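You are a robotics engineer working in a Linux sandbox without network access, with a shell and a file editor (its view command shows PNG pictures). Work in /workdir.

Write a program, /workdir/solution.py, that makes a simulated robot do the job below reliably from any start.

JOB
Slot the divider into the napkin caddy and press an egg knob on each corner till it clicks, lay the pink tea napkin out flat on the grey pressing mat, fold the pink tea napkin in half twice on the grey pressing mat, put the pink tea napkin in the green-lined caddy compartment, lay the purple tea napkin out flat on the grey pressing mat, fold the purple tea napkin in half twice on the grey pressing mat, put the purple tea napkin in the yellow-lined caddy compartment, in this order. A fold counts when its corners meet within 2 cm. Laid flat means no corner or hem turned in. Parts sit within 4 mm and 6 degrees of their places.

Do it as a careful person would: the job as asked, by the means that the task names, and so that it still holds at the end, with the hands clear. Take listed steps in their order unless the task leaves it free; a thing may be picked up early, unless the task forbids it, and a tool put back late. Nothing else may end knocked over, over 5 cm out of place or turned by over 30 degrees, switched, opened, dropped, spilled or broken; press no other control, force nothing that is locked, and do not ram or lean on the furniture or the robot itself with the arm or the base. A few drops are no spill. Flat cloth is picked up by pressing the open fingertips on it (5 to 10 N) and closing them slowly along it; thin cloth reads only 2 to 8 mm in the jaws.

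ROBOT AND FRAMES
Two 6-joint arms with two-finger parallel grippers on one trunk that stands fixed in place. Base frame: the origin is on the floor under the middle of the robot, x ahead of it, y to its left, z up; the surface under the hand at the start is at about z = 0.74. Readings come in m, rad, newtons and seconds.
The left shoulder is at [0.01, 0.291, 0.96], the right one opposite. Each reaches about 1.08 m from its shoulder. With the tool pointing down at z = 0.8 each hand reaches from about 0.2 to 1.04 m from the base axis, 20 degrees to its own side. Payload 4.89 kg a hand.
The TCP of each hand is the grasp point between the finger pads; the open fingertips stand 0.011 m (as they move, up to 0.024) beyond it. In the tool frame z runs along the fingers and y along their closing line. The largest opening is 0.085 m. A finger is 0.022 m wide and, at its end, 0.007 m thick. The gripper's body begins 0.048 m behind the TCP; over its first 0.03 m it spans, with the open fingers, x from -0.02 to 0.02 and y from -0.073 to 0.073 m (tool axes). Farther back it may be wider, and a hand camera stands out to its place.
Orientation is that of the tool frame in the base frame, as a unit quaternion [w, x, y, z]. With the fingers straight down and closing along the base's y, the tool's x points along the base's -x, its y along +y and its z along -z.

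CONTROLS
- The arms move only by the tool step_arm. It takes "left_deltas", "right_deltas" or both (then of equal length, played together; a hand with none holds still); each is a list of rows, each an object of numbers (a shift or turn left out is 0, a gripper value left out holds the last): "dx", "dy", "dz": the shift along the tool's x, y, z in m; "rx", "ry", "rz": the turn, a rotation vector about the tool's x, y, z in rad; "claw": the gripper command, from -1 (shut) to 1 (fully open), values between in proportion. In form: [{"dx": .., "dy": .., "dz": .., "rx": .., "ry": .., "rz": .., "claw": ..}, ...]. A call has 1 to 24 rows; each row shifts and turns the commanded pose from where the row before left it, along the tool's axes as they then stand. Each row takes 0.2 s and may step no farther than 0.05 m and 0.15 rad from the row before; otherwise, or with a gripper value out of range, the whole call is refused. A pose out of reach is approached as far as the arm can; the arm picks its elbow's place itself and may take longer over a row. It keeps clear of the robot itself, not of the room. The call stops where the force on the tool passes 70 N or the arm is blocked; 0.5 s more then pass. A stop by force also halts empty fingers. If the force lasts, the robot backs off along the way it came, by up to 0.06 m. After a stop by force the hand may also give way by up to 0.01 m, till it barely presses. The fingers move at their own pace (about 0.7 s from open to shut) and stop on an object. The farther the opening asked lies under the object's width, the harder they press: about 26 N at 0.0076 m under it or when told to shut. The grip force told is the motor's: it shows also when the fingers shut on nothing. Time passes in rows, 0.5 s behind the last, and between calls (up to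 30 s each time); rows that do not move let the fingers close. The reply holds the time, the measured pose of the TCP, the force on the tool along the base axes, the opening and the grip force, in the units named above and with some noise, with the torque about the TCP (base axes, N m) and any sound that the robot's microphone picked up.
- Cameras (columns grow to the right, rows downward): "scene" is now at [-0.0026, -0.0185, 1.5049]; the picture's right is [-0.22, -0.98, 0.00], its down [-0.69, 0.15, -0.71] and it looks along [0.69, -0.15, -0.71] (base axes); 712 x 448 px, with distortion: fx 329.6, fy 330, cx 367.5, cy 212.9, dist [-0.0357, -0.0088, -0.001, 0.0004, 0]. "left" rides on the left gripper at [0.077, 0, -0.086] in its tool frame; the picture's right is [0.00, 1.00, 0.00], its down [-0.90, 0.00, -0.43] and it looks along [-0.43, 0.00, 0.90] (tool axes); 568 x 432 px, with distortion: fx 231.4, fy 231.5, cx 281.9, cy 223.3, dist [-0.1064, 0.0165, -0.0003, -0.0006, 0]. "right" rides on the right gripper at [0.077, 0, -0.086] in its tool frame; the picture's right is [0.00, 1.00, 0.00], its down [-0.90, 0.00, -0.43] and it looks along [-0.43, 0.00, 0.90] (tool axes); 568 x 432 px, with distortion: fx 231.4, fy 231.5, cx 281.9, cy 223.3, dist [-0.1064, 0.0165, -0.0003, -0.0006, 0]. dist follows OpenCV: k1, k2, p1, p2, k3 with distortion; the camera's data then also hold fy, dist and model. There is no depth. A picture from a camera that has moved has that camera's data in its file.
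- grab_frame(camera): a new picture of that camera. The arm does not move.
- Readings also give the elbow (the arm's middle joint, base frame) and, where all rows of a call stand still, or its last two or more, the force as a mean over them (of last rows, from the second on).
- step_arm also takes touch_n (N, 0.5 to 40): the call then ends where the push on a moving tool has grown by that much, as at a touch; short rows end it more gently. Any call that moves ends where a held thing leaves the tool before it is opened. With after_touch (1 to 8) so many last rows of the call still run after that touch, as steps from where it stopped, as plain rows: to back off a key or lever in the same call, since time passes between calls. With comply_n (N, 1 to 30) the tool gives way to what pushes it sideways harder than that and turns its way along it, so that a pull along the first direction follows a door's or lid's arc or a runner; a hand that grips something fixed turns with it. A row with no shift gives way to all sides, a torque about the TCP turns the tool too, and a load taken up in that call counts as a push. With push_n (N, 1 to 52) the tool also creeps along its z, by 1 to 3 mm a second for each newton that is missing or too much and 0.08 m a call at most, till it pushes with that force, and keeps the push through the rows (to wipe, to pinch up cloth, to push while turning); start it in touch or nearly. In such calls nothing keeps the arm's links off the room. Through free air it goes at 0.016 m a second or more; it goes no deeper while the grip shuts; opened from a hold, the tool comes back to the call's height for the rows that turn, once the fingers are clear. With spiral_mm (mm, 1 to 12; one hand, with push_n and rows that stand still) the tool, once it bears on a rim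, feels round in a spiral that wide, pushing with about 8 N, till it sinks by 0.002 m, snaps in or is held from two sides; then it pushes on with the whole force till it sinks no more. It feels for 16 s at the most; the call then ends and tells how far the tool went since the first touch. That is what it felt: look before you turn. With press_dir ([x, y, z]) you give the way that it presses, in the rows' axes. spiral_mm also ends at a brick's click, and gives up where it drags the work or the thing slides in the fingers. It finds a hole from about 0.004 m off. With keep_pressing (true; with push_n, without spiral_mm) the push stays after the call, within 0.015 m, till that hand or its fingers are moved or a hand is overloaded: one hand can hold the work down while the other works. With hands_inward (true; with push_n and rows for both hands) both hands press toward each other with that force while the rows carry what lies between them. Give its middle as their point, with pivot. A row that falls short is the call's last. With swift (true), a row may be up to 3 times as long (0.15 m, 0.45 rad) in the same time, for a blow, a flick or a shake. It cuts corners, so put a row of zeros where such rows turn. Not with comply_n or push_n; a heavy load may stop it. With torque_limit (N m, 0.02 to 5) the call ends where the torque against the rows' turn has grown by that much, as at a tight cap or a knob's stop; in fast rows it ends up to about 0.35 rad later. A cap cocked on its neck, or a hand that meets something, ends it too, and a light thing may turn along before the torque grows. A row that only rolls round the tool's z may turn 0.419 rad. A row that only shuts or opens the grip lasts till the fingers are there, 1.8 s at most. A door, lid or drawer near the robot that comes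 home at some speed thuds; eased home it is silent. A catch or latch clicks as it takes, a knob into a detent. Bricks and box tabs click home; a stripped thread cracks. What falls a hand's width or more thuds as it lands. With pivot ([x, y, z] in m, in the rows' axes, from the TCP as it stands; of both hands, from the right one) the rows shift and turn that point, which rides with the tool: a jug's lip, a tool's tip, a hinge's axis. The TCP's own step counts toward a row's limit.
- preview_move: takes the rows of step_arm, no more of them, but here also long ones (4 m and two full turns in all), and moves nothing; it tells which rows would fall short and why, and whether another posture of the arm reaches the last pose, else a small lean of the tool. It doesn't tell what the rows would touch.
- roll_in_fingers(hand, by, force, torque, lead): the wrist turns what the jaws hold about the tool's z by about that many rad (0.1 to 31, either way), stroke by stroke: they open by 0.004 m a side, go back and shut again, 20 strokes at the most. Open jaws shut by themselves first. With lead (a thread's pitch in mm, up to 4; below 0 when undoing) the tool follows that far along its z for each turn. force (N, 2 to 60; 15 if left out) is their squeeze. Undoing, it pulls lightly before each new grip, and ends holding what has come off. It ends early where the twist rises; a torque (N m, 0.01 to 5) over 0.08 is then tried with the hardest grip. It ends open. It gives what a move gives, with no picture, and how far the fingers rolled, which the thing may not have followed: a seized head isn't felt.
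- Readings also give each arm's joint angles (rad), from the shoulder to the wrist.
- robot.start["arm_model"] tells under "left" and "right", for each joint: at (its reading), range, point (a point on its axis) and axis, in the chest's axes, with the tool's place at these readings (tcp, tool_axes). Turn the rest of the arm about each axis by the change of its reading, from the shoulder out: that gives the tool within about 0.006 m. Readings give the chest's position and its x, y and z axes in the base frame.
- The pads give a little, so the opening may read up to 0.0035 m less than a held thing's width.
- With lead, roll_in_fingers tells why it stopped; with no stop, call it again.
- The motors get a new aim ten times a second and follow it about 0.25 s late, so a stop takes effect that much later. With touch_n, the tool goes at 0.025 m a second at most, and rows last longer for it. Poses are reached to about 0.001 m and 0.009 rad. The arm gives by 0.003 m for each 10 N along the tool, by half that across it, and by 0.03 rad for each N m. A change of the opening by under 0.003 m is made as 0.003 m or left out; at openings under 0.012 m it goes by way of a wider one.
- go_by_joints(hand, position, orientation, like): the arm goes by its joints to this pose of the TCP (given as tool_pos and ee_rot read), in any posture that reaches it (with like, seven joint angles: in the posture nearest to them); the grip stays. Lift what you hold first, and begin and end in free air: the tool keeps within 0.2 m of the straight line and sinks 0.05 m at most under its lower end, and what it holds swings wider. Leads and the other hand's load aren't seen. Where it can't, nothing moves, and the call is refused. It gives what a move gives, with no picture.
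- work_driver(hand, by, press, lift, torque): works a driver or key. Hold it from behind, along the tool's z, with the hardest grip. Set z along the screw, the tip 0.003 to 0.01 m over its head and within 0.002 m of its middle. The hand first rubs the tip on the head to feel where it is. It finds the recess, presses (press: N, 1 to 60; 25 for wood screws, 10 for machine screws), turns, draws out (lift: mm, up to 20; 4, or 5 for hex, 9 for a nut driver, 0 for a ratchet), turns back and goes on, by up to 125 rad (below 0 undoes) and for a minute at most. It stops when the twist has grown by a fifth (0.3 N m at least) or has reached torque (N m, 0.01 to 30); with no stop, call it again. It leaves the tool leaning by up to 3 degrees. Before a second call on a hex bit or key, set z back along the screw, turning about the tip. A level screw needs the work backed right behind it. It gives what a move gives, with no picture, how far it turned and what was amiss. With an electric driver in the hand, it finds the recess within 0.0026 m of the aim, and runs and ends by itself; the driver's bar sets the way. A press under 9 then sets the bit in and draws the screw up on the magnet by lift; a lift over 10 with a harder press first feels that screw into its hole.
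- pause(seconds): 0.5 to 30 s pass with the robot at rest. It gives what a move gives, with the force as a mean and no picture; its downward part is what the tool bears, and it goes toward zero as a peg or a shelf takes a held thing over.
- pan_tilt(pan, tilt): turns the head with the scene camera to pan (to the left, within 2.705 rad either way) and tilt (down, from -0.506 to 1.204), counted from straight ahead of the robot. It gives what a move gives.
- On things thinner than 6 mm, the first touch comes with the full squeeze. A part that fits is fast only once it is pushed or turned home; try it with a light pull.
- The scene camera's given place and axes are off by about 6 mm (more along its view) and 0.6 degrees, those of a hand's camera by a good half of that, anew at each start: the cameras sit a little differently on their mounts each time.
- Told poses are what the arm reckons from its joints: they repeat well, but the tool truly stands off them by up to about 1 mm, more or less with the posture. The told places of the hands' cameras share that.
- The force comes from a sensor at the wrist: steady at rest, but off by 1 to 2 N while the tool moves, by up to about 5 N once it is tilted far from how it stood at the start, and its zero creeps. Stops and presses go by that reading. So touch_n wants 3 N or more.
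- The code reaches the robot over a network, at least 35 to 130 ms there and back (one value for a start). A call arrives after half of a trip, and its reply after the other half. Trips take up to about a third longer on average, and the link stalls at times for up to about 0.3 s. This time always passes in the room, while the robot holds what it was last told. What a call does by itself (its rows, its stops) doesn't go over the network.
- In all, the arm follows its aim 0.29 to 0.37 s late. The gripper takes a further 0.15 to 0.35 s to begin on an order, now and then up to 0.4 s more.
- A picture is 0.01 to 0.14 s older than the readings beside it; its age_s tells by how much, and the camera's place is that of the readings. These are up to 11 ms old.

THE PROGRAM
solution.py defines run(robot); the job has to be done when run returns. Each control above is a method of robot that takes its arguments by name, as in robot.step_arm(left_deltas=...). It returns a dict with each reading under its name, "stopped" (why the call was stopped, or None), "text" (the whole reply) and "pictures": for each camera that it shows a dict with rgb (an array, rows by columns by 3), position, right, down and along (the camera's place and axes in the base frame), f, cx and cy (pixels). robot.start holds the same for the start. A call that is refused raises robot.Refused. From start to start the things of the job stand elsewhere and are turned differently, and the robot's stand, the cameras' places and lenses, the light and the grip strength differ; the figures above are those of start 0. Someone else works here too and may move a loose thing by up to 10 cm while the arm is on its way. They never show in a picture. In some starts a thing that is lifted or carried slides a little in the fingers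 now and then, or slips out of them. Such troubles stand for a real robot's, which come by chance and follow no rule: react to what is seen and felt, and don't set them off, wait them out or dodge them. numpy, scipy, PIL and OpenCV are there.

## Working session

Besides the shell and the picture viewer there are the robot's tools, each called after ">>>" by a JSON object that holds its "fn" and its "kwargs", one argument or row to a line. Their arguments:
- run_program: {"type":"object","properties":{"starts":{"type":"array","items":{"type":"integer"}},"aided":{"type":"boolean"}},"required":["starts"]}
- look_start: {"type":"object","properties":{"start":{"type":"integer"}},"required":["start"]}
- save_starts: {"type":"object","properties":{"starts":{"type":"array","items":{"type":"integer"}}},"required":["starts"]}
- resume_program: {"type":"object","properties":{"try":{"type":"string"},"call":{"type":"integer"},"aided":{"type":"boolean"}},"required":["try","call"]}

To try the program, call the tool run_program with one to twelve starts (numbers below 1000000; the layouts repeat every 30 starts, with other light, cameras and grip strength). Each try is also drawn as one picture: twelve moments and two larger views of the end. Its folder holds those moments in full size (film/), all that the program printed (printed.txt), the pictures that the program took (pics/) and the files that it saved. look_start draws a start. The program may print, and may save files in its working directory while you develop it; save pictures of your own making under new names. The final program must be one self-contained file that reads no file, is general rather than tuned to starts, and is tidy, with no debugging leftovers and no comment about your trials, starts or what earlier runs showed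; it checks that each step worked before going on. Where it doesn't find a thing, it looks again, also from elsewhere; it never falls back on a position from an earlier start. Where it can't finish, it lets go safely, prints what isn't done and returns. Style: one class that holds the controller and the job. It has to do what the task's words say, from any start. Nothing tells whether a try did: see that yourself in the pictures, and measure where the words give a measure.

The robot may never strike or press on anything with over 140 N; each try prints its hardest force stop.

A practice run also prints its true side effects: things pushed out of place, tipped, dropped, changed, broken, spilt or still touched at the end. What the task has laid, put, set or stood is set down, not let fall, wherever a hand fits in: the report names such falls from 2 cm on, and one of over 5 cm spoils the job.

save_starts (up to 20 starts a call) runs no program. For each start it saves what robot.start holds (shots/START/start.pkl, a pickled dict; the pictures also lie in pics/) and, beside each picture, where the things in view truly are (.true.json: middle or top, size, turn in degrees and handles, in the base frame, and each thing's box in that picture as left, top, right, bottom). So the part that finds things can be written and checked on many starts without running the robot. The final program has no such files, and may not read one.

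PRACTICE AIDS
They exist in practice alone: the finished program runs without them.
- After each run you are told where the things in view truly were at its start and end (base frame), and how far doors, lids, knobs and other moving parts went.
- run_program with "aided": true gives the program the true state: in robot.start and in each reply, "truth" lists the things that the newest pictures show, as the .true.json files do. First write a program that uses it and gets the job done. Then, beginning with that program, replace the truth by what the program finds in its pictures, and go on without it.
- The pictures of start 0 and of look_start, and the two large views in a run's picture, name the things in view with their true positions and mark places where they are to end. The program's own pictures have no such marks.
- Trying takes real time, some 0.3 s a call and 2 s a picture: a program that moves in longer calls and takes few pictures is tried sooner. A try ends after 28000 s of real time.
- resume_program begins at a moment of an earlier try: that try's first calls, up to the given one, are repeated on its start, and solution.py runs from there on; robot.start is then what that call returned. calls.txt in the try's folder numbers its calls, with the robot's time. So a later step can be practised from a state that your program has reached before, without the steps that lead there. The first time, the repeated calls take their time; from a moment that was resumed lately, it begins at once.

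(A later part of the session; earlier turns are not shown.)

```bash
cd /workdir; cat src/70_fold.py
```

```text
    # -------------------------------------------------------------- folding

    def corners_of(self, outline):
        """The outline's corners as [[near left, near right], [far left, far right]]."""
        corners = self.quadrangle(outline)
        first = int(np.argmin(corners[:, 0] + np.roll(corners, -1, axis=0)[:, 0]))
        return np.roll(corners, -first, axis=0)[[[0, 1], [3, 2]]]

    def is_folded(self, outline, times):
        """Whether an outline has the shape of the napkin folded in half so many times."""
        excess = 2 * self.box(outline)[1] - NAPKIN / np.array([times, 2])
        return np.all(np.abs(excess - 0.004) < 0.028) and abs(self.spread(outline) * 2 ** times - 1.02) < 0.17

    def fold(self, ends, stroke, choices):
        """Pinch both ends of a fold line, lift the halves off the mat and lay them down one on the other,
        the crest ahead. Returns the hand that had the first end, or None if a hand missed or lost the cloth."""
        x = np.clip(0.64, self.mat[0] - 0.02, self.mat[0] + 0.13)
        for hand, points in zip(HANDS, (ends, ends[::-1])):
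            turn = self.wrap(np.pi / 2 - self.bearing(points[0] - points[1]))
            track = partial(self.drag_track, turn=turn, length=NAPKIN / 2, x=x, y=self.mat[1], tilt=CREST_TILT)
            grips = self.pair_grips(points, self.across(self.unit(points[0] - points[1])), stroke, track, choices)
            if grips and abs(turn) < 2.0:
                self.park()
                return hand if self.drag(grips, stroke, track) else None
        return None

    def fold_first(self, outline):
        """Fold the near half onto the far one, a little short of it."""
        near, far = self.corners_of(outline)
        outward = self.unit(near[0] + far[0] - near[1] - far[1])
        points = []
        for hand, start, end in zip(HANDS, near, far):
            half = (NAPKIN + np.linalg.norm(end - start)) / 4
            middle = start + (half - LEDGE / 2 - 0.001) * self.unit(end - start)
            points.append(self.brim(outline, middle, SIDE[hand] * outward) - 0.016 * SIDE[hand] * outward)
        return self.fold(points, PINCH, LEANS)

    def square_up(self, outline):
        """Slide the halved napkin's upper layer till its corners lie just short of the lower ones; True if they meet."""
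        near, far = self.corners_of(outline)
        ahead = self.across(self.unit(near[1] - near[0]))
        left, apart = self.across(ahead), np.inf
        inward = np.array([-left, left])
        for attempt in range(4):
            places = dict(zip(HANDS, near + 0.035 * inward + 0.015 * ahead))
            pictures = self.peek(places, 0.16 - 0.012 * (attempt % 2), self.bearing(ahead))
            behind, beside = np.transpose([self.corner_gaps(picture, corner, (ahead, way))
                                           for picture, corner, way in zip(pictures, near, inward)])
            if np.isnan(behind).any():
                continue
            beside = np.nan_to_num(beside)
            overshoot = np.clip(2 * (far - near) @ ahead - NAPKIN, 0.0, 0.02) * (behind < 0.002) * (attempt == 0)
            back, aside = LEDGE - behind + overshoot, beside[0] - beside[1]
            apart = np.hypot(behind, np.maximum(beside, abs(aside))).max()
            if attempt == 3 or max(*np.abs(back), abs(aside)) < 0.004:
                break
            points = near + (np.maximum(behind, 0)[:, None] + 0.028) * ahead + 0.025 * inward - aside / 2 * left
            self.nudge(self.pair_grips(points, ahead, NUDGE), 1.1 * (np.outer(back, ahead) + aside * left))
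        return apart < 0.018

    def middle_ledge(self, hem, ahead):
        """Slide the upper layer till the lower one shows a narrow ledge at a point of the hem.
        Returns the place on that ledge for a fingertip, or None."""
        left = self.across(ahead)
        for attempt in range(3):
            picture, = self.peek({"right": hem + 0.01 * ahead}, 0.15 - 0.01 * attempt, self.bearing(ahead))
            lines = np.array(self.hem_lines(picture, hem - 0.034 * left, left, ahead, 0.068))
            brim, upper = np.median(lines[:, np.r_[:9, -9:0]], axis=1)
            wanting = MIDDLE_LEDGE - (upper - brim)
            if abs(wanting) < 0.0028 or attempt == 2:
                break
            if not np.isnan(upper):
                grips = self.lone_grip(hem + (upper + 0.02) * ahead, ahead, NUDGE)
                self.nudge(grips, [(wanting + 0.0015 * np.sign(wanting)) * ahead])
        return None if np.isnan(upper) else hem + max(upper - 0.0038, min(brim + 0.0055, upper - 0.002)) * ahead

    def fold_second(self, outline):
        """Fold the halved napkin across, with one pinch at its spine and one on the ledge of its lower layer,
        which gathers the upper layer too. Returns the hand that had the spine, or None."""
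        near, far = self.corners_of(outline)
        ahead = self.across(self.unit(near[1] - near[0]))
        hem = self.brim(outline, near.mean(axis=0), -ahead)
        spine = self.brim(outline, hem + (far.mean(axis=0) - hem) @ ahead * ahead, ahead)
        ledge = self.middle_ledge(hem, ahead)
        if ledge is None:
            return None
        return self.fold([spine - 0.0155 * ahead, ledge + 0.0098 * ahead], WIDE_PINCH,
                         [leans for leans in LEANS if min(leans) > 0.2])

    def open_corner(self, outline, axes):
        """The quartered napkin's open corner, from which two axes lead roughly toward its crest and its spine;
        None if its uppermost sheet cannot be made out."""
        corners = self.quadrangle(outline)
        index = int(np.argmin(corners @ axes.sum(axis=0)))
        place = corners[index]
        ways = np.array(sorted((self.unit(corners[index - step] - place) for step in (1, 3)), key=axes[1].dot))
        hand, target = "left" if place[1] > 0.0 else "right", place + 0.035 * ways.sum(axis=0)
        for turn, length in ((0.0, 0.056), (0.4, 0.09), (-0.4, 0.036)):
            picture, = self.peek({hand: target}, 0.165, self.outward(hand, target) + turn)
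            tips = self.corner_tips(picture, place, ways, length)
            if tips is not None:
                return Corner(place, ways, tips)
        return None

    def corners_meet(self, outline, corner, curl, slack):
        """Whether the four sheets meet at the open corner, where the uppermost one curls up so high.
        A sheet out of place makes the outline too large, notches its corner or leaves a gap beside the top sheet."""
        notch = np.min((outline - corner.place) @ self.unit(corner.ways.sum(axis=0)))
        spread = np.linalg.norm(corner.tips[:, None] - corner.tips, axis=2).max()
        return notch < 0.0095 + slack and 2 * self.box(outline)[1].max() < 0.168 + slack and \
            spread < 0.016 + slack and np.hypot(spread, curl) < 0.019 + slack

    def shortfall(self, corner):
        """How far the uppermost sheet's corner lies short of the hindmost one, toward the crest."""
        return np.max((corner.tips[0] - corner.tips) @ corner.ways[0])

    # -------------------------------------------------------------- stowing

    def compartment(self, colour):
        return np.append(self.placed(self.caddy, [COMPARTMENT if colour == "pink" else -COMPARTMENT, 0.0]), self.caddy[2])

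    def towing_track(self, start, way, end, inward):
        """Low waypoints that tow the folded napkin round from one place and direction to another, like a trailer."""
        first, last = start - TOW_LENGTH * way, end - TOW_LENGTH * inward
        handle = np.linalg.norm(last - first) / 2
        knots = np.array([first, first + handle * way, last - handle * inward, last])
        track = []
        for share in np.linspace(0.0, 1.0, 13)[1:]:
            chord = knots
            while len(chord) > 2:
                chord = (1 - share) * chord[:-1] + share * chord[1:]
            course = self.unit(chord[1] - chord[0])
            place = (1 - share) * chord[0] + share * chord[1] + TOW_LENGTH * course
            track.append((*place, 0.011, self.wrap(self.bearing(course) - self.bearing(way))))
        return track

    def lead_top(self, corner):
        """Slide the upper sheets back a little on the mat, since towing draws them ahead of the lower ones."""
        grips = self.lone_grip(corner.tips[0] + 0.026 * corner.ways.sum(axis=0), corner.ways[0], NUDGE)
        self.nudge(grips, [-(self.shortfall(corner) + TOW_SLIP) * corner.ways[0]])

    def stow(self, colour, outline, axes):
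        """Take the folded napkin by its crest, tow it to the caddy and draw it over the wall into its compartment.
        It never hangs free, so its sheets stay together. Returns the angle by which that turned it,
        or None if the hand missed or lost it."""
        near, far = self.corners_of(outline)
        normal = self.unit(np.sum(far - near, axis=0) + self.across(far[1] - far[0] + near[1] - near[0]))
        side = -np.sign(axes[1] @ self.across(normal))
        crest = self.brim(outline, far.mean(axis=0) + side * TOW_OFFSET * self.across(normal), normal)
        grips = {"right": (crest, normal, self.bearing(normal) + np.pi / 2, 0.0)}
        if not self.take(grips, CREST_PLOUGH):
            return None
        middle, hold = self.hold(grips, CREST_PLOUGH)
        inward = self.heading(self.wrap(self.caddy[2], np.pi) - np.pi / 2)
        lane = self.compartment(colour)[:2] + side * (TOW_OFFSET - 0.003) * self.across(inward)
        track = self.towing_track(middle, normal, lane - 0.14 * inward, inward)
        turn, end = track[-1][3], 0.087 + CREST_PLOUGH.anchor
        crossing = ((-0.124, 0.02), (-0.122, 0.05), (-0.115, 0.075), (-0.08, 0.075), (-0.01, 0.05),
                    (end + 0.008, 0.03), (end, 0.018))
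        kept = self.carry(hold, track, 0.02) and \
            self.carry(hold, [(*(lane + way * inward), rise, turn + side * TOW_LAG) for way, rise in crossing], 0.02)
        self.release(hold)
        return turn if kept else None

    def draw_top(self, colour, corner):
        """In the compartment, pin the lower sheets with one finger and draw the uppermost one up to it
        with the other. False if there is nothing to gain."""
        frame, (ahead, aside) = self.compartment(colour), corner.ways
        top = corner.tips[0] + 0.015 * aside
        pin = top - (self.shortfall(corner) - 0.0035) * ahead
        local = self.placed(np.array([0, 0, -frame[2]]), pin - frame[:2])
        pin = self.placed(frame, np.clip(local, (-0.066, -0.075), (0.066, 0.075)))
        way = (top - pin) @ ahead
        stroke = DRAW._replace(first=DRAW.last + way + 0.003)
        grips = {"right": (pin, ahead, self.wrap(self.bearing(ahead) + np.pi / 2, np.pi), 0.0)}
        if way < 0.0065 or not all(self.can_take(self.stroke_poses(grips, stroke, width)) for width in stroke[:2]):
            return False
        self.work_jaws(grips, stroke)
        return True

    # ------------------------------------------------------------- the job

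    def fold_twice(self, colour, outline, slack):
        """Fold the flat napkin into a quarter; returns its open corner and how high that curls up, or None."""
        if not self.fold_first(outline):
            return None
        outline = self.see_napkin(colour, self.mat[:2])
        if not (self.is_folded(outline, 1) and self.on_mat(outline) and self.square_up(outline)):
            return None
        hand = self.fold_second(self.see_napkin(colour, outline.mean(axis=0)))
        if not hand:
            return None
        outline = self.see_napkin(colour, outline.mean(axis=0))
        corner = self.is_folded(outline, 2) and self.on_mat(outline) and self.open_corner(outline, np.diag([1, SIDE[hand]]))
        if not corner:
            return None
        curl = self.tip_height(corner.tips[0], -corner.ways[1])
        return (corner, curl) if self.corners_meet(outline, corner, curl, slack) else None

    def put_away(self, colour, corner, curl, slack):
        """Put the folded napkin in its compartment; True if it lies there, still folded."""
        self.lead_top(corner)
        for _ in range(3):
            self.locate_caddy()
            outline = self.see_napkin(colour, self.napkin_place)
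            if not (self.is_folded(outline, 2) and self.on_mat(outline)):
                return False
            turn = self.stow(colour, outline, corner.ways)
            if turn is not None:
                return self.settle(colour, self.placed(np.array([0, 0, turn]), corner.ways), curl, slack)
        return False

    def settle(self, colour, axes, curl, slack):
        """Even out the stowed napkin's sheets; True if it lies in its compartment with its corners met."""
        for attempt in range(3):
            outline = self.see_napkin(colour, self.compartment(colour)[:2])
            inside = self.offsets_in(self.compartment(colour), outline).max() < 0.098
            corner = inside and self.is_folded(outline, 2) and self.open_corner(outline, axes)
            if not corner or attempt == 2 or not self.draw_top(colour, corner):
                break
        return bool(corner) and self.corners_meet(outline, corner, curl, slack)

    def do_napkin(self, colour):
        """Flatten, fold and stow a napkin, beginning anew whenever a check fails."""
        near = None
        for slack in np.linspace(0.0, 0.004, 8):
            folded = self.fold_twice(colour, self.flatten(colour, near), slack)
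            if folded and self.put_away(colour, *folded, slack):
                return
            near = self.napkin_place
        raise self.Stuck(f"the {colour} napkin did not stay folded")

    def set_down(self):
        """Lower whatever the hands hold onto the mat and let go of it."""
        for hand in filter(self.holding, HANDS):
            self.resync(hand)
            over = self.pose[hand].copy()
            over[:2] = self.mat[:2] + [0.0, SIDE[hand] * 0.1]
            self.travel({hand: self.within_reach(hand, over)})
            self.move({hand: [self.shifted(hand, MAT_Z - self.height(hand))]}, touch_n=4.0)
            self.let_go(hand, min(self.opening(hand) + 0.02, JAW))

    def run(self):
        steps = [("finding the mat", self.survey), ("slotting the divider", self.slot_divider),
                 ("pressing the egg knobs on", self.fit_eggs)]
        steps += [(f"flattening, folding and stowing the {colour} napkin", partial(self.do_napkin, colour))
                  for colour in ("pink", "purple")]
        for index, (_, step) in enumerate(steps):
            try:
                step()
            except (self.Stuck, self.robot.Refused) as trouble:
                print(f"Stopped: {trouble}. Not done: {'; '.join(name for name, _ in steps[index:])}.")
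                self.set_down()
                break
        else:
            print("The caddy is assembled and both napkins lie folded in their compartments.")
        self.park()
```

```bash
cd /workdir; cat e47.py; cat dbg.py; for s in 128 129 130 131; do echo "=== $s"; grep -E "CORNER|corners_meet|BITE stow|STEP (fold_first|square_up|fold_second|stow|flatten|settle|draw_top|lead_top)|FINAL" runs/089_start$s/log.txt | cut -c1-200; done
```

```text
CAP[0]=2350
@wrap('corners_meet')
def _(j,f,*a):
    f(*a); return j.shortfall(a[1])<.035
@wrap('lead_top')
def _(j,f,c):
    V['lead']=choose(0,1,1)
    if V['lead']: f(c)
def run(robot): whole(robot)
import pickle, zlib
_n=[0]; V={}; SALT=0; RNG=[None]; CAP=[3000]; ST=dict(colour='pink',stage='')
def seed(robot): RNG[0]=np.random.default_rng(zlib.crc32(repr(robot.start['left_tool_pos']).encode()+repr(robot.start['right_tool_pos']).encode())+SALT)
def choose(*a): return a[RNG[0].integers(len(a))]
def wrap(name):
    def deco(f):
        old=getattr(Job,name); setattr(Job,name,lambda j,*a,**k:f(j,lambda *b,**c:old(j,*b,**c),*a,**k))
    return deco
def nearest(j,c):
    L=j.robot.things('tea napkin'); return min(L,key=lambda t:np.linalg.norm(np.array(t['centre'][:2])-c[:2])) if L else None
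def dump(j,name,pic,**k): pickle.dump(dict(k,colour=ST['colour'],stage=ST['stage'],mat=j.mat,caddy=j.caddy,pic=pic,mount=j.mount,grey=j.grey,table=j.table),open(name,'wb'))
def mm(x): return np.nan_to_num(1000*np.asarray(x,float),nan=999).round().astype(int).tolist()
def corners(n):
    if not n: return ''
    C=np.array(n['own_corners']); D=np.linalg.norm(C[:,None]-C,axis=2); d=np.sort(D[np.triu_indices(4,1)])
    return 'FOUR %d %s'%(1000*d[-1],mm(C-C.mean(0))) if d[-1]<.08 else 'PAIRS %s'%mm([(C[a]-C[b])*np.sign(C[a,2]-C[b,2]+1e-6) for a in range(4) for b in range(a) if D[a,b]<.07]) if d[1]<.07 else 'Z %s'%mm(C[:,2]-MAT_Z)
@wrap('shoot')
def _(j,f,c):
    p=f(c); j.robot.last=p; return p
@wrap('see_napkin')
def _(j,f,colour,near):
    if time.time()-j.robot.t0>CAP[0]: raise j.Stuck('time')
    ST['colour']=colour; o=f(colour,near); c=j.box(o)[0]; v=j.overhead(j.robot.last,c,0.24,MAT_Z,0.0012); n=nearest(j,c); _n[0]+=1
    im=np.ascontiguousarray(np.clip(v['rgb'],0,255).astype(np.uint8)); px=lambda p:tuple(np.round((np.array(p[:2])-v['xy'][0,0])/v['cell']).astype(int).tolist())
    for p in o[j.vertices(o)]: cv2.circle(im,px(p),2,(255,255,0),-1)
    for p in n['own_corners'] if n else (): cv2.circle(im,px(p),5,(0,255,0),1)
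    ST.update(im=im,px=px,file='d%02d.png'%_n[0],text='%s %.2f/%s'%(ST['stage'],j.spread(o),n and n['lies_open'])); save()
    dump(j,'d%02d.pkl'%_n[0],j.robot.last,outline=o,nap=n)
    log('SEE',_n[0],colour,ST['stage'],'%.2f'%j.spread(o),n and n['lies_open'],'box',mm(2*j.box(o)[1]),'top',n and n['top_z'],corners(n)); return o
def save():
    im=np.ascontiguousarray(ST['im'].transpose(1,0,2)[::-1,::-1]); cv2.putText(im,ST['text'],(200,14),0,0.5,(255,255,255),1); cv2.imwrite(ST['file'],im[...,::-1])
@wrap('bear_down')
def _(j,f,grips,stroke):
    if 'im' in ST:
        for h,g in grips.items(): cv2.line(ST['im'],ST['px'](g[0]),ST['px'](g[0]-0.015*g[1]),(0,0,255) if h=='left' else (0,0,0),2)
        save()
    ok=f(grips,stroke); log('PRESS',ok,mm(stroke[:2]),{h[0]:np.round([*g[0],*g[2:]],3).tolist() for h,g in grips.items()}); return ok
@wrap('take')
def _(j,f,grips,stroke):
    ok=f(grips,stroke); log('BITE',ST['stage'],ok,len(grips),'pinch' if stroke.anchor is None else 'plough',mm(stroke.first),ST.get('bite')); return ok
@wrap('work_jaws')
def _(j,f,grips,stroke):
    f(grips,stroke); ST['bite']=[(round(1000*j.opening(h),1),round(j.reading[h+'_gripper_force'])) for h in grips]
@wrap('carry')
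def _(j,f,*a):
    ok=f(*a)
    if not ok: log('LOST')
    return ok
@wrap('flaws')
def _(j,f,o):
    r=f(o); log('FLAWS',mm([x[0] for x in r])); return r
@wrap('peek')
def _(j,f,places,height,yaw):
    P=f(places,height,yaw)
    for p,place in zip(P,places.values()):
        _n[0]+=1; n=nearest(j,place); dump(j,'c%02d.pkl'%_n[0],p,place=place,nap=n)
    log('PEEK',_n[0],ST['stage'],corners(n)); return P
@wrap('corner_gaps')
def _(j,f,picture,corner,ways):
    r=f(picture,corner,ways); log('GAPS',mm(r),np.round(np.array([*corner,*ways[0],*ways[1]],float),4).tolist()); return r
@wrap('corner_tips')
def _(j,f,picture,corner,ways,length):
    t=f(picture,corner,ways,length); r=np.nan if t is None else np.linalg.norm(t[:,None]-t,axis=2).max()
    log('GAPS',mm([r,0]),np.round(np.array([*corner,*ways[0],*ways[1]],float),4).tolist()); return t
@wrap('tip_height')
def _(j,f,tip,way):
    r=f(tip,way); n=nearest(j,tip); dump(j,'t%02d.pkl'%_n[0],j.robot.last,tip=tip,way=way,nap=n); log('CURL',_n[0],mm(r),n and mm(np.array(n['own_corners'])[:,2]-MAT_Z)); return r
@wrap('hem_lines')
def _(j,f,*a):
    r=f(*a)
    if a[-1]==.068: b,u=np.median(np.array(r)[:,np.r_[:9,-9:0]],axis=1); log('HEM',mm(0),mm(b),mm(u))
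    return r
@wrap('socket_depth')
def _(j,f,c,w):
    r=f(c,w); log('SOCKET',w,r,[(e['centre'],e.get('tilt')) for e in j.robot.things('egg knob')]); return r
@wrap('nudge')
def _(j,f,grips,shifts):
    log('NUDGE',grips and len(grips),mm(shifts)); f(grips,shifts)
def staged(name,tag,before=None):
    @wrap(name)
    def _(j,f,*a):
        ST['stage']=tag
        if before: before()
        r=f(*a); log('STEP',name,r is not None if name in ('flatten','stow') else r,'t=%.0f/%.0f'%(j.reading['clock'],time.time()-j.robot.t0),V); return r
def vary(tag): pass
for name,tag in (('flatten','flat'),('fold_first','fold1'),('square_up','square'),('fold_second','fold2'),('stow','stow'),('lead_top','lead'),('draw_top','draw')): staged(name,tag,lambda tag=tag:vary(tag))
@wrap('corners_meet')
def _(j,f,*a):
    r=f(*a); o,c=a[:2]; n=nearest(j,c.place); C=np.array(n['own_corners']) if n else np.zeros((4,3))
    log('STEP corners_meet',ST['stage'],r,'notch',mm(np.min((o-c.place)@j.unit(c.ways.sum(0)))),'box',mm(2*j.box(o)[1].max()),'spread',mm(np.linalg.norm(c.tips[:,None]-c.tips,axis=2).max()),'curl',mm(a[2]),'F',mm(np.linalg.norm(C[:,None]-C,axis=2).max())); return r
@wrap('open_corner')
def _(j,f,o,axes):
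    c=f(o,axes); n=c and nearest(j,c.place)
    if n:
        C=np.array(n['own_corners']); C=C[ST.setdefault('ord',np.argsort(C[:,2]))]; D=C[:,:2]-c.tips[0]
        log('CORNER',ST['stage'],'F',mm(np.linalg.norm(C[:,None]-C,axis=2).max()),'short',mm(j.shortfall(c)),'u',mm(D@c.ways[0]),'v',mm(D@c.ways[1]),'z',mm(C[:,2]-j.floor(c.place)),'tips',mm((c.tips[1:]-c.tips[0])@c.ways.T))
    else: log('CORNER',ST['stage'],c is not None)
    return c
@wrap('fold_second')
def _(j,f,o):
    r=f(o); ST.pop('ord',0); return r
@wrap('fit_eggs')
def _(j,f):
    f(); log('ASSEMBLED',j.reading['clock'],time.time()-j.robot.t0)
    log('CAL',repr(dict(mat=j.mat.tolist(),table=j.table.tolist(),caddy=j.caddy.tolist(),mount={k:v.tolist() for k,v in j.mount.items()},grey={k:v.tolist() for k,v in j.grey.items()})))
def whole(robot):
    r=Spy(robot); j=Job(r); seed(robot); j.run(); j.shoot('scene')
    for n in r.things('tea napkin'): log('FINAL',n['centre'],n['lies_open'],n['top_z'],corners(n))
    log('END',j.reading['clock'],time.time()-r.t0)
=== 128
STEP flatten True t=560/1112 {}
STEP fold_first left t=590/1182 {}
STEP square_up True t=618/1217 {}
STEP fold_second left t=694/1341 {}
CORNER fold2 F 24 short 10 u [1, -9, -1, 2] v [7, 17, -6, 2] z [1, 4, 5, 10] tips [[-10, 16], [-2, -7]]
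STEP corners_meet fold2 False notch 10 box 168 spread 25 curl 10 F 24
BITE stow True 1 plough 37 [(2.5, 39)]
STEP stow True t=766/1476 {'lead': 0}
CORNER stow F 24 short 14 u [-13, -15, -11, 1] v [12, 17, -3, 1] z [2, 7, 9, 9] tips [[-14, 19], [-10, -3]]
STEP draw_top True t=780/1505 {'lead': 0}
CORNER draw F 20 short 4 u [-2, -5, -1, 2] v [12, 17, -3, 1] z [2, 3, 7, 11] tips [[-4, 19], [-1, -3]]
STEP draw_top False t=785/1511 {'lead': 0}
STEP corners_meet draw False notch 5 box 161 spread 22 curl 10 F 20
STEP flatten True t=1003/1865 {'lead': 0}
STEP fold_first left t=1030/1920 {'lead': 0}
STEP square_up True t=1074/1985 {'lead': 0}
STEP fold_second left t=1127/2088 {'lead': 0}
CORNER fold2 F 10 short 6 u [-5, 0, 3, 2] v [5, -4, 4, 2] z [1, 1, 2, 9] tips [[-6, 6], [0, -5]]
STEP corners_meet fold2 True notch 7 box 161 spread 12 curl 8 F 10
BITE stow True 1 plough 37 [(2.5, 39)]
STEP stow True t=1198/2199 {'lead': 0}
CORNER stow F 26 short 22 u [-23, -4, -16, 1] v [3, -5, 2, -2] z [1, 2, 5, 9] tips [[-22, 5], [-2, -5]]
STEP draw_top True t=1212/2228 {'lead': 0}
CORNER draw F 25 short 19 u [-20, -2, -4, 1] v [8, -1, 7, 3] z [2, 5, 2, 13] tips [[-19, 8], [-1, -2]]
STEP draw_top True t=1226/2255 {'lead': 0}
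CORNER draw F 20 short 17 u [-12, -1, 0, 1] v [7, 2, 8, 4] z [9, 14, 9, 23] tips [[-17, 19], [-11, 8], [0, 2]]
STEP corners_meet draw False notch 15 box 157 spread 27 curl 8 F 20
FINAL [0.939, -0.408, 0.752] 0.27 0.769 FOUR 20 [[5, 2, -4], [-5, -5, 5], [-9, -1, 1], [10, 4, -3]]
FINAL [0.748, -0.399, 0.752] 0.27 0.772 FOUR 19 [[3, 9, -5], [2, -3, -5], [-2, -4, 9], [-4, -2, 0]]
=== 129
STEP flatten True t=395/889 {}
STEP fold_first left t=426/991 {}
STEP square_up True t=470/1070 {}
STEP fold_second left t=528/1201 {}
CORNER fold2 F 23 short 0 u [18, 9, 0, 6] v [-11, -11, 2, -11] z [1, 5, 5, 6] tips [[1, 2], [7, -12]]
STEP corners_meet fold2 True notch 8 box 158 spread 15 curl 11 F 23
STEP lead_top None t=562/1232 {'lead': 1}
BITE stow True 1 plough 37 [(2.8, 36)]
STEP stow True t=594/1310 {'lead': 1}
CORNER stow F 18 short 0 u [16, 15, 3, 7] v [-9, -10, 1, -11] z [1, 5, 7, 5] tips [[2, 4], [8, -8]]
STEP draw_top False t=599/1315 {'lead': 1}
STEP corners_meet draw True notch 6 box 152 spread 14 curl 11 F 18
STEP flatten True t=773/1635 {'lead': 1}
STEP fold_first left t=809/1707 {'lead': 1}
STEP square_up True t=837/1739 {'lead': 1}
STEP fold_second left t=882/1823 {'lead': 1}
CORNER fold2 F 12 short 1 u [6, 8, -2, -1] v [5, 11, 4, 9] z [1, 3, 3, 7] tips [[-1, 5]]
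STEP corners_meet fold2 True notch 2 box 155 spread 5 curl 7 F 12
BITE stow True 1 plough 37 [(2.5, 36)]
STEP stow True t=940/1957 {'lead': 0}
CORNER stow F 19 short 8 u [-8, -10, -2, 1] v [5, 16, 1, 1] z [1, 3, 3, 6] tips [[-8, 8], [1, 1]]
STEP draw_top False t=945/1962 {'lead': 0}
STEP corners_meet draw True notch 6 box 155 spread 12 curl 7 F 19
FINAL [0.708, -0.432, 0.752] 0.25 0.767 FOUR 18 [[-3, -5, -3], [-3, -4, 1], [-3, 4, 1], [9, 7, 3]]
FINAL [0.899, -0.47, 0.753] 0.24 0.773 FOUR 19 [[-1, 3, -2], [10, 4, 0], [-6, -6, 3], [-5, -3, 0]]
=== 130
STEP flatten True t=485/1051 {}
STEP fold_first left t=517/1168 {}
STEP square_up True t=547/1224 {}
STEP fold_second left t=595/1344 {}
CORNER fold2 F 26 short 6 u [-5, 4, -6, 20] v [1, 0, 7, 10] z [1, 2, 2, 3] tips [[-6, 5]]
STEP corners_meet fold2 True notch 7 box 166 spread 8 curl 6 F 26
STEP lead_top None t=630/1383 {'lead': 1}
BITE stow True 1 plough 37 [(1.5, 42)]
STEP stow True t=661/1460 {'lead': 1}
CORNER stow F 25 short 8 u [-6, 7, -6, 18] v [5, 4, 11, 15] z [2, 3, 3, 3] tips [[-8, 5]]
STEP draw_top False t=666/1465 {'lead': 1}
STEP corners_meet draw True notch 3 box 160 spread 10 curl 6 F 25
STEP flatten True t=1061/2102 {'lead': 1}
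STEP fold_first left t=1093/2183 {'lead': 1}
STEP square_up True t=1123/2220 {'lead': 1}
STEP fold_second left t=1168/2321 {'lead': 1}
CORNER fold2 F 31 short 0 u [9, 23, 4, 4] v [-14, -17, -6, 2] z [1, 1, 12, 16] tips [[23, -13], [0, -3], [8, -10], [23, -13]]
STEP corners_meet fold2 False notch 9 box 157 spread 28 curl 14 F 31
BITE stow True 1 plough 37 [(2.3, 42)]
STEP stow True t=1226/2440 {'lead': 0}
FINAL [0.666, -0.37, 0.751] 0.26 0.772 FOUR 25 [[-5, -3, 0], [3, -16, 0], [-1, 10, -1], [5, 9, 0]]
FINAL [0.853, -0.418, 0.753] 0.26 0.772 FOUR 22 [[3, 11, -7], [-1, -4, 4], [4, -6, 9], [-8, -2, -8]]
=== 131
STEP flatten True t=354/828 {}
STEP fold_first left t=386/940 {}
STEP square_up True t=414/1000 {}
STEP fold_second left t=486/1206 {}
CORNER fold2 F 19 short 0 u [9, 6, 4, 0] v [-1, -4, -9, 2] z [0, 11, 12, 16] tips [[2, -10], [3, -10]]
STEP corners_meet fold2 True notch 5 box 156 spread 11 curl 14 F 19
BITE stow True 1 plough 37 [(8.0, 32)]
STEP stow True t=556/1335 {'lead': 0}
CORNER stow F 18 short 6 u [-3, -4, 6, 1] v [6, 3, -9, 3] z [1, 12, 3, 10] tips [[-6, 3], [6, -8]]
STEP draw_top False t=561/1341 {'lead': 0}
STEP corners_meet draw False notch 13 box 158 spread 16 curl 14 F 18
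STEP flatten True t=725/1651 {'lead': 0}
STEP fold_first left t=751/1702 {'lead': 0}
STEP square_up True t=795/1758 {'lead': 0}
STEP fold_second left t=842/1835 {'lead': 0}
FINAL [0.57, -0.363, 0.752] 0.26 0.773 FOUR 18 [[2, -1, 3], [6, 2, -6], [3, 4, 5], [-10, -5, -4]]
FINAL [0.586, 0.001, 0.747] 0.97 0.757 Z [2, 1, 12, 11]
```

```bash
cd /workdir; for s in 132 133 134 135 136 137 138 139; do echo "=== $s"; grep -E "ASSEMBLED|CORNER|corners_meet|BITE stow|STEP (fold_first|square_up|fold_second|stow|flatten|settle|draw_top|lead_top)|FINAL" runs/089_start$s/log.txt | cut -c1-200 | sed 's/STEP //; s/{.lead.: \(.\)}/L\1/'; done
```

```text
=== 132
ASSEMBLED 261.3 388.85994029045105
flatten True t=439/959 {}
fold_first left t=472/1091 {}
square_up True t=518/1193 {}
fold_second left t=569/1319 {}
CORNER fold2 F 13 short 2 u [6, 3, -1, 5] v [-9, -11, -10, -4] z [1, 5, 7, 13] tips [[-2, -8]]
corners_meet fold2 True notch 3 box 159 spread 9 curl 14 F 13
BITE stow True 1 plough 37 [(9.1, 24)]
stow True t=646/1443 L0
CORNER stow F 23 short 20 u [-10, -1, -18, 4] v [0, -6, 1, -4] z [1, 2, 12, 13] tips [[-20, 1], [0, -5]]
draw_top True t=661/1477 L0
CORNER draw F 13 short 7 u [4, 1, -6, 4] v [-5, -11, -4, -8] z [1, 2, 7, 14] tips [[-7, -3], [1, -9]]
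draw_top False t=666/1484 L0
corners_meet draw True notch 7 box 155 spread 11 curl 14 F 13
FINAL [0.585, -0.395, 0.751] 0.26 0.765 FOUR 13 [[1, -4, 8], [4, -2, -5], [0, 7, 1], [-3, -3, -4]]
FINAL [0.647, 0.049, 0.747] 0.97 0.759 Z [5, 8, 14, 8]
=== 133
ASSEMBLED 256.6 383.134158372879
flatten True t=466/1035 {}
fold_first left t=498/1154 {}
square_up True t=528/1201 {}
fold_second right t=570/1313 {}
CORNER fold2 F 9 short 0 u [-1, 8, -1, 0] v [1, 1, 0, 2] z [2, 2, 3, 7] tips [[0, -1]]
corners_meet fold2 True notch 4 box 157 spread 2 curl 8 F 9
BITE stow True 1 plough 37 [(1.9, 27)]
stow True t=619/1411 L0
flatten True t=987/1976 L0
fold_first left t=1013/2033 L0
square_up True t=1044/2076 L0
fold_second right t=1088/2182 L0
CORNER fold2 F 8 short 3 u [4, -3, -3, 0] v [7, 3, 4, 4] z [1, 2, 3, 7] tips [[-3, 2]]
corners_meet fold2 True notch 5 box 157 spread 3 curl 7 F 8
lead_top None t=1111/2216 L1
BITE stow True 1 plough 37 [(2.9, 12)]
stow True t=1145/2315 L1
CORNER stow F 6 short 1 u [0, -2, 1, 2] v [3, 0, 1, 3] z [1, 3, 4, 7] tips [[-1, -1]]
draw_top False t=1150/2319 L1
corners_meet draw True notch 0 box 151 spread 2 curl 7 F 6
FINAL [0.81, -0.493, 0.752] 0.24 0.772 FOUR 6 [[2, 2, -1], [-1, 0, -3], [-1, -2, 3], [1, -1, 0]]
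FINAL [0.916, -0.129, 0.757] 0.22 0.797 Z [18, 21, 3, 2]
=== 134
ASSEMBLED 229.9 363.0303523540497
flatten True t=363/771 {}
fold_first left t=400/916 {}
square_up True t=428/967 {}
fold_second left t=480/1134 {}
CORNER fold2 F 19 short 6 u [13, 10, -5, 4] v [-7, -6, -3, 1] z [1, 1, 1, 6] tips [[-6, -1]]
corners_meet fold2 True notch 7 box 159 spread 6 curl 6 F 19
BITE stow True 1 plough 37 [(1.6, 30)]
stow True t=553/1277 L0
CORNER stow F 26 short 20 u [0, 0, -20, 6] v [-1, -2, 3, 2] z [1, 2, 1, 7] tips [[-20, 4], [0, -2]]
draw_top True t=567/1318 L0
CORNER draw F 19 short 12 u [2, 2, -12, 4] v [6, 6, 7, 5] z [1, 1, 1, 11] tips [[-12, 8], [3, 3]]
draw_top False t=572/1324 L0
corners_meet draw False notch 6 box 161 spread 16 curl 6 F 19
flatten True t=949/1872 L0
fold_first left t=986/1958 L0
square_up True t=1045/2038 L0
fold_second left t=1150/2222 L0
FINAL [0.698, -0.316, 0.752] 0.26 0.766 FOUR 18 [[-1, -3, -2], [-1, -2, -2], [5, 10, -2], [-2, -4, 8]]
FINAL [0.752, 0.05, 0.75] 0.49 0.766 Z [1, 9, 1, 9]
=== 135
ASSEMBLED 226.5 315.7611083984375
flatten True t=447/935 {}
fold_first left t=479/1041 {}
square_up True t=508/1086 {}
fold_second left t=571/1224 {}
CORNER fold2 F 14 short 8 u [6, -7, -1, 4] v [-9, -5, -10, -3] z [1, 1, 1, 6] tips [[-8, -6], [1, -11]]
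corners_meet fold2 True notch 6 box 159 spread 12 curl 7 F 14
lead_top None t=606/1257 L1
BITE stow True 1 plough 37 [(4.8, 4)]
stow True t=637/1341 L1
CORNER stow F 9 short 0 u [5, -2, 2, 3] v [-4, -3, -5, 2] z [1, 2, 2, 6] tips [[0, -2]]
draw_top False t=642/1346 L1
corners_meet draw True notch 1 box 151 spread 2 curl 7 F 9
flatten True t=829/1677 L1
fold_first left t=862/1736 L1
square_up True t=906/1790 L1
fold_second left t=978/1914 L1
CORNER fold2 F 27 short 10 u [14, 0, -7, 2] v [-3, 0, 10, 4] z [1, 2, 11, 15] tips [[-10, 9], [-1, 0], [14, -4], [15, -4]]
corners_meet fold2 False notch 6 box 162 spread 28 curl 13 F 27
BITE stow True 1 plough 37 [(2.4, 27)]
stow True t=1038/2035 L0
CORNER stow F 26 short 14 u [5, -10, -14, 1] v [1, 3, 14, 4] z [1, 2, 12, 16] tips [[-14, 13], [-8, 4], [1, 1], [2, 1]]
draw_top True t=1051/2068 L0
CORNER draw F 22 short 7 u [9, -3, -7, 2] v [0, 4, 13, 4] z [1, 1, 7, 14] tips [[-7, 13], [1, 1]]
draw_top False t=1057/2076 L0
corners_meet draw False notch 5 box 155 spread 15 curl 13 F 22
FINAL [0.599, -0.449, 0.752] 0.25 0.769 FOUR 8 [[-1, -3, -2], [5, 0, 3], [-1, 4, -1], [-3, 0, -1]]
FINAL [0.789, -0.431, 0.752] 0.26 0.767 FOUR 21 [[-1, 4, -5], [-4, -10, -5], [-1, -2, 8], [8, 8, 1]]
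=== 136
ASSEMBLED 238.8 354.16768765449524
flatten True t=419/889 {}
fold_first left t=448/991 {}
square_up True t=479/1047 {}
fold_second left t=523/1159 {}
CORNER fold2 F 14 short 0 u [13, 6, 1, 1] v [0, -5, -1, 1] z [1, 1, 2, 9] tips [[1, -1], [8, -5]]
corners_meet fold2 True notch 6 box 158 spread 10 curl 8 F 14
BITE stow True 1 plough 37 [(2.5, 38)]
stow True t=584/1272 L0
CORNER stow F 10 short 0 u [2, 0, -2, 1] v [5, -2, 1, 2] z [1, 2, 4, 10] tips [[2, 0]]
draw_top False t=590/1279 L0
corners_meet draw True notch 3 box 153 spread 2 curl 8 F 10
flatten True t=752/1579 L0
fold_first left t=779/1621 L0
square_up True t=809/1654 L0
fold_second left t=856/1752 L0
CORNER fold2 F 20 short 26 u [-14, -26, -29, -29] v [-8, -15, -3, 1] z [1, 1, 2, 10] tips [[-26, -15]]
corners_meet fold2 False notch 5 box 162 spread 30 curl 10 F 20
lead_top None t=894/1793 L1
BITE stow True 1 plough 37 [(2.9, 38)]
stow True t=926/1894 L1
CORNER stow F 36 short 0 u [34, 16, 16, 1] v [-9, -13, -6, 2] z [1, 1, 2, 8] tips [[2, 3], [18, -12]]
draw_top False t=932/1900 L1
corners_meet draw False notch 11 box 159 spread 23 curl 10 F 36
FINAL [0.73, -0.564, 0.751] 0.25 0.768 FOUR 9 [[0, -1, 6], [3, -2, -3], [-3, 0, -2], [0, 2, 0]]
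FINAL [0.54, -0.542, 0.752] 0.26 0.772 FOUR 36 [[13, 14, 5], [1, 1, -1], [-6, 2, -2], [-6, -16, -2]]
=== 137
ASSEMBLED 183.3 261.16100454330444
flatten True t=575/1224 {}
fold_first left t=611/1298 {}
square_up True t=640/1329 {}
fold_second left t=690/1432 {}
CORNER fold2 F 14 short 11 u [-7, 2, -12, -7] v [-4, -3, -5, 4] z [1, 1, 4, 9] tips [[-11, -6]]
corners_meet fold2 True notch 2 box 161 spread 13 curl 9 F 14
lead_top None t=724/1468 L1
BITE stow True 1 plough 37 [(2.0, 31)]
stow True t=774/1589 L1
CORNER stow F 17 short 11 u [-5, 0, -12, 1] v [-4, -1, -4, 4] z [1, 1, 2, 10] tips [[-11, -10]]
draw_top True t=788/1612 L1
CORNER draw F 12 short 4 u [1, 6, -7, 0] v [-7, -4, -6, 1] z [1, 1, 1, 8] tips [[-4, -6]]
draw_top False t=793/1616 L1
corners_meet draw True notch 0 box 151 spread 7 curl 9 F 12
flatten True t=946/1890 L1
fold_first left t=977/1960 L1
square_up True t=1006/2001 L1
fold_second left t=1064/2145 L1
CORNER fold2 F 12 short 9 u [2, -10, -4, -1] v [2, 3, -1, 1] z [1, 3, 3, 6] tips [[-9, 3], [-2, -2]]
corners_meet fold2 True notch 5 box 156 spread 10 curl 10 F 12
BITE stow True 1 plough 37 [(2.0, 31)]
stow True t=1135/2245 L0
CORNER stow F 26 short 25 u [-13, -26, -8, -1] v [1, 5, 2, 3] z [1, 7, 5, 5] tips [[-25, 4]]
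draw_top True t=1150/2280 L0
CORNER draw F 10 short 8 u [0, -9, 0, 2] v [2, 2, 0, 1] z [1, 5, 4, 5] tips [[-8, 4], [1, 0]]
draw_top False t=1155/2285 L0
corners_meet draw True notch 6 box 150 spread 10 curl 10 F 10
FINAL [0.467, -0.323, 0.752] 0.25 0.774 FOUR 12 [[-3, 7, -2], [5, 1, 5], [0, -6, -2], [-3, -2, -2]]
FINAL [0.667, -0.33, 0.751] 0.26 0.77 FOUR 10 [[-1, -4, 1], [0, -2, -3], [2, 7, 1], [-2, -2, 0]]
=== 138
ASSEMBLED 191.8 299.86561155319214
flatten True t=423/1072 {}
fold_first left t=454/1184 {}
square_up True t=514/1298 {}
fold_second left t=575/1433 {}
CORNER fold2 F 20 short 3 u [-1, 7, -1, 3] v [8, 18, 1, 4] z [1, 1, 10, 16] tips [[-3, -1]]
corners_meet fold2 True notch 4 box 156 spread 3 curl 15 F 20
lead_top None t=610/1467 L1
BITE stow True 1 plough 37 [(1.5, 39)]
stow True t=643/1556 L1
CORNER stow F 43 short 36 u [-37, -26, -28, 3] v [15, 19, 4, 10] z [1, 1, 10, 14] tips [[-36, 15], [-29, 2]]
draw_top True t=658/1602 L1
flatten True t=968/2187 L1
fold_first left t=1001/2273 L1
square_up True t=1062/2360 L1
FINAL [0.589, -0.144, 0.749] 0.49 0.765 PAIRS [[-3, 11, 1], [-13, 14, 7]]
FINAL [0.692, 0.094, 0.755] 0.33 0.787 Z [-2, -5, -4, -4]
=== 139
ASSEMBLED 183.6 269.3430087566376
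flatten True t=355/752 {}
fold_first left t=382/841 {}
square_up True t=410/892 {}
fold_second left t=486/1078 {}
CORNER fold2 F 31 short 0 u [10, 4, 5, 6] v [-19, -24, 0, -29] z [1, 2, 5, 15] tips [[4, -31]]
corners_meet fold2 False notch 3 box 161 spread 31 curl 24 F 31
lead_top None t=519/1117 L1
BITE stow False 1 plough 37 [(0.0, 29)]
stow False t=554/1170 L1
BITE stow True 1 plough 37 [(1.5, 36)]
stow True t=596/1259 L1
CORNER stow F 37 short 31 u [-20, -31, 1, -28] v [-12, -13, 1, -14] z [1, 2, 6, 17] tips [[-31, -17]]
draw_top True t=611/1294 L1
CORNER draw F 27 short 25 u [0, -15, 4, -13] v [-14, -11, 1, -2] z [1, 4, 16, 21] tips [[-25, 4], [-19, -2], [-19, -3], [-15, -10]]
draw_top False t=616/1301 L1
corners_meet draw False notch -3 box 162 spread 25 curl 24 F 27
flatten True t=834/1688 L1
fold_first left t=859/1728 L1
square_up True t=902/1777 L1
fold_second left t=953/1889 L1
CORNER fold2 F 31 short 5 u [2, 24, -4, 1] v [-2, 17, 4, 1] z [1, 2, 4, 12] tips [[-5, 5], [0, -1]]
corners_meet fold2 True notch 5 box 159 spread 8 curl 14 F 31
lead_top None t=992/1928 L1
BITE stow True 1 plough 37 [(4.8, 5)]
stow True t=1032/2024 L1
CORNER stow F 26 short 0 u [0, 20, 0, 3] v [-6, 10, -3, -1] z [1, 2, 6, 8] tips [[1, -4]]
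draw_top False t=1037/2029 L1
corners_meet draw True notch 1 box 150 spread 4 curl 14 F 26
FINAL [0.856, -0.361, 0.753] 0.26 0.773 FOUR 26 [[-6, -6, -9], [-6, 9, -6], [3, 7, 11], [10, -9, 6]]
FINAL [0.676, -0.389, 0.752] 0.25 0.769 FOUR 25 [[-1, 3, 4], [-3, 6, 2], [-6, 6, -3], [11, -14, -2]]
```

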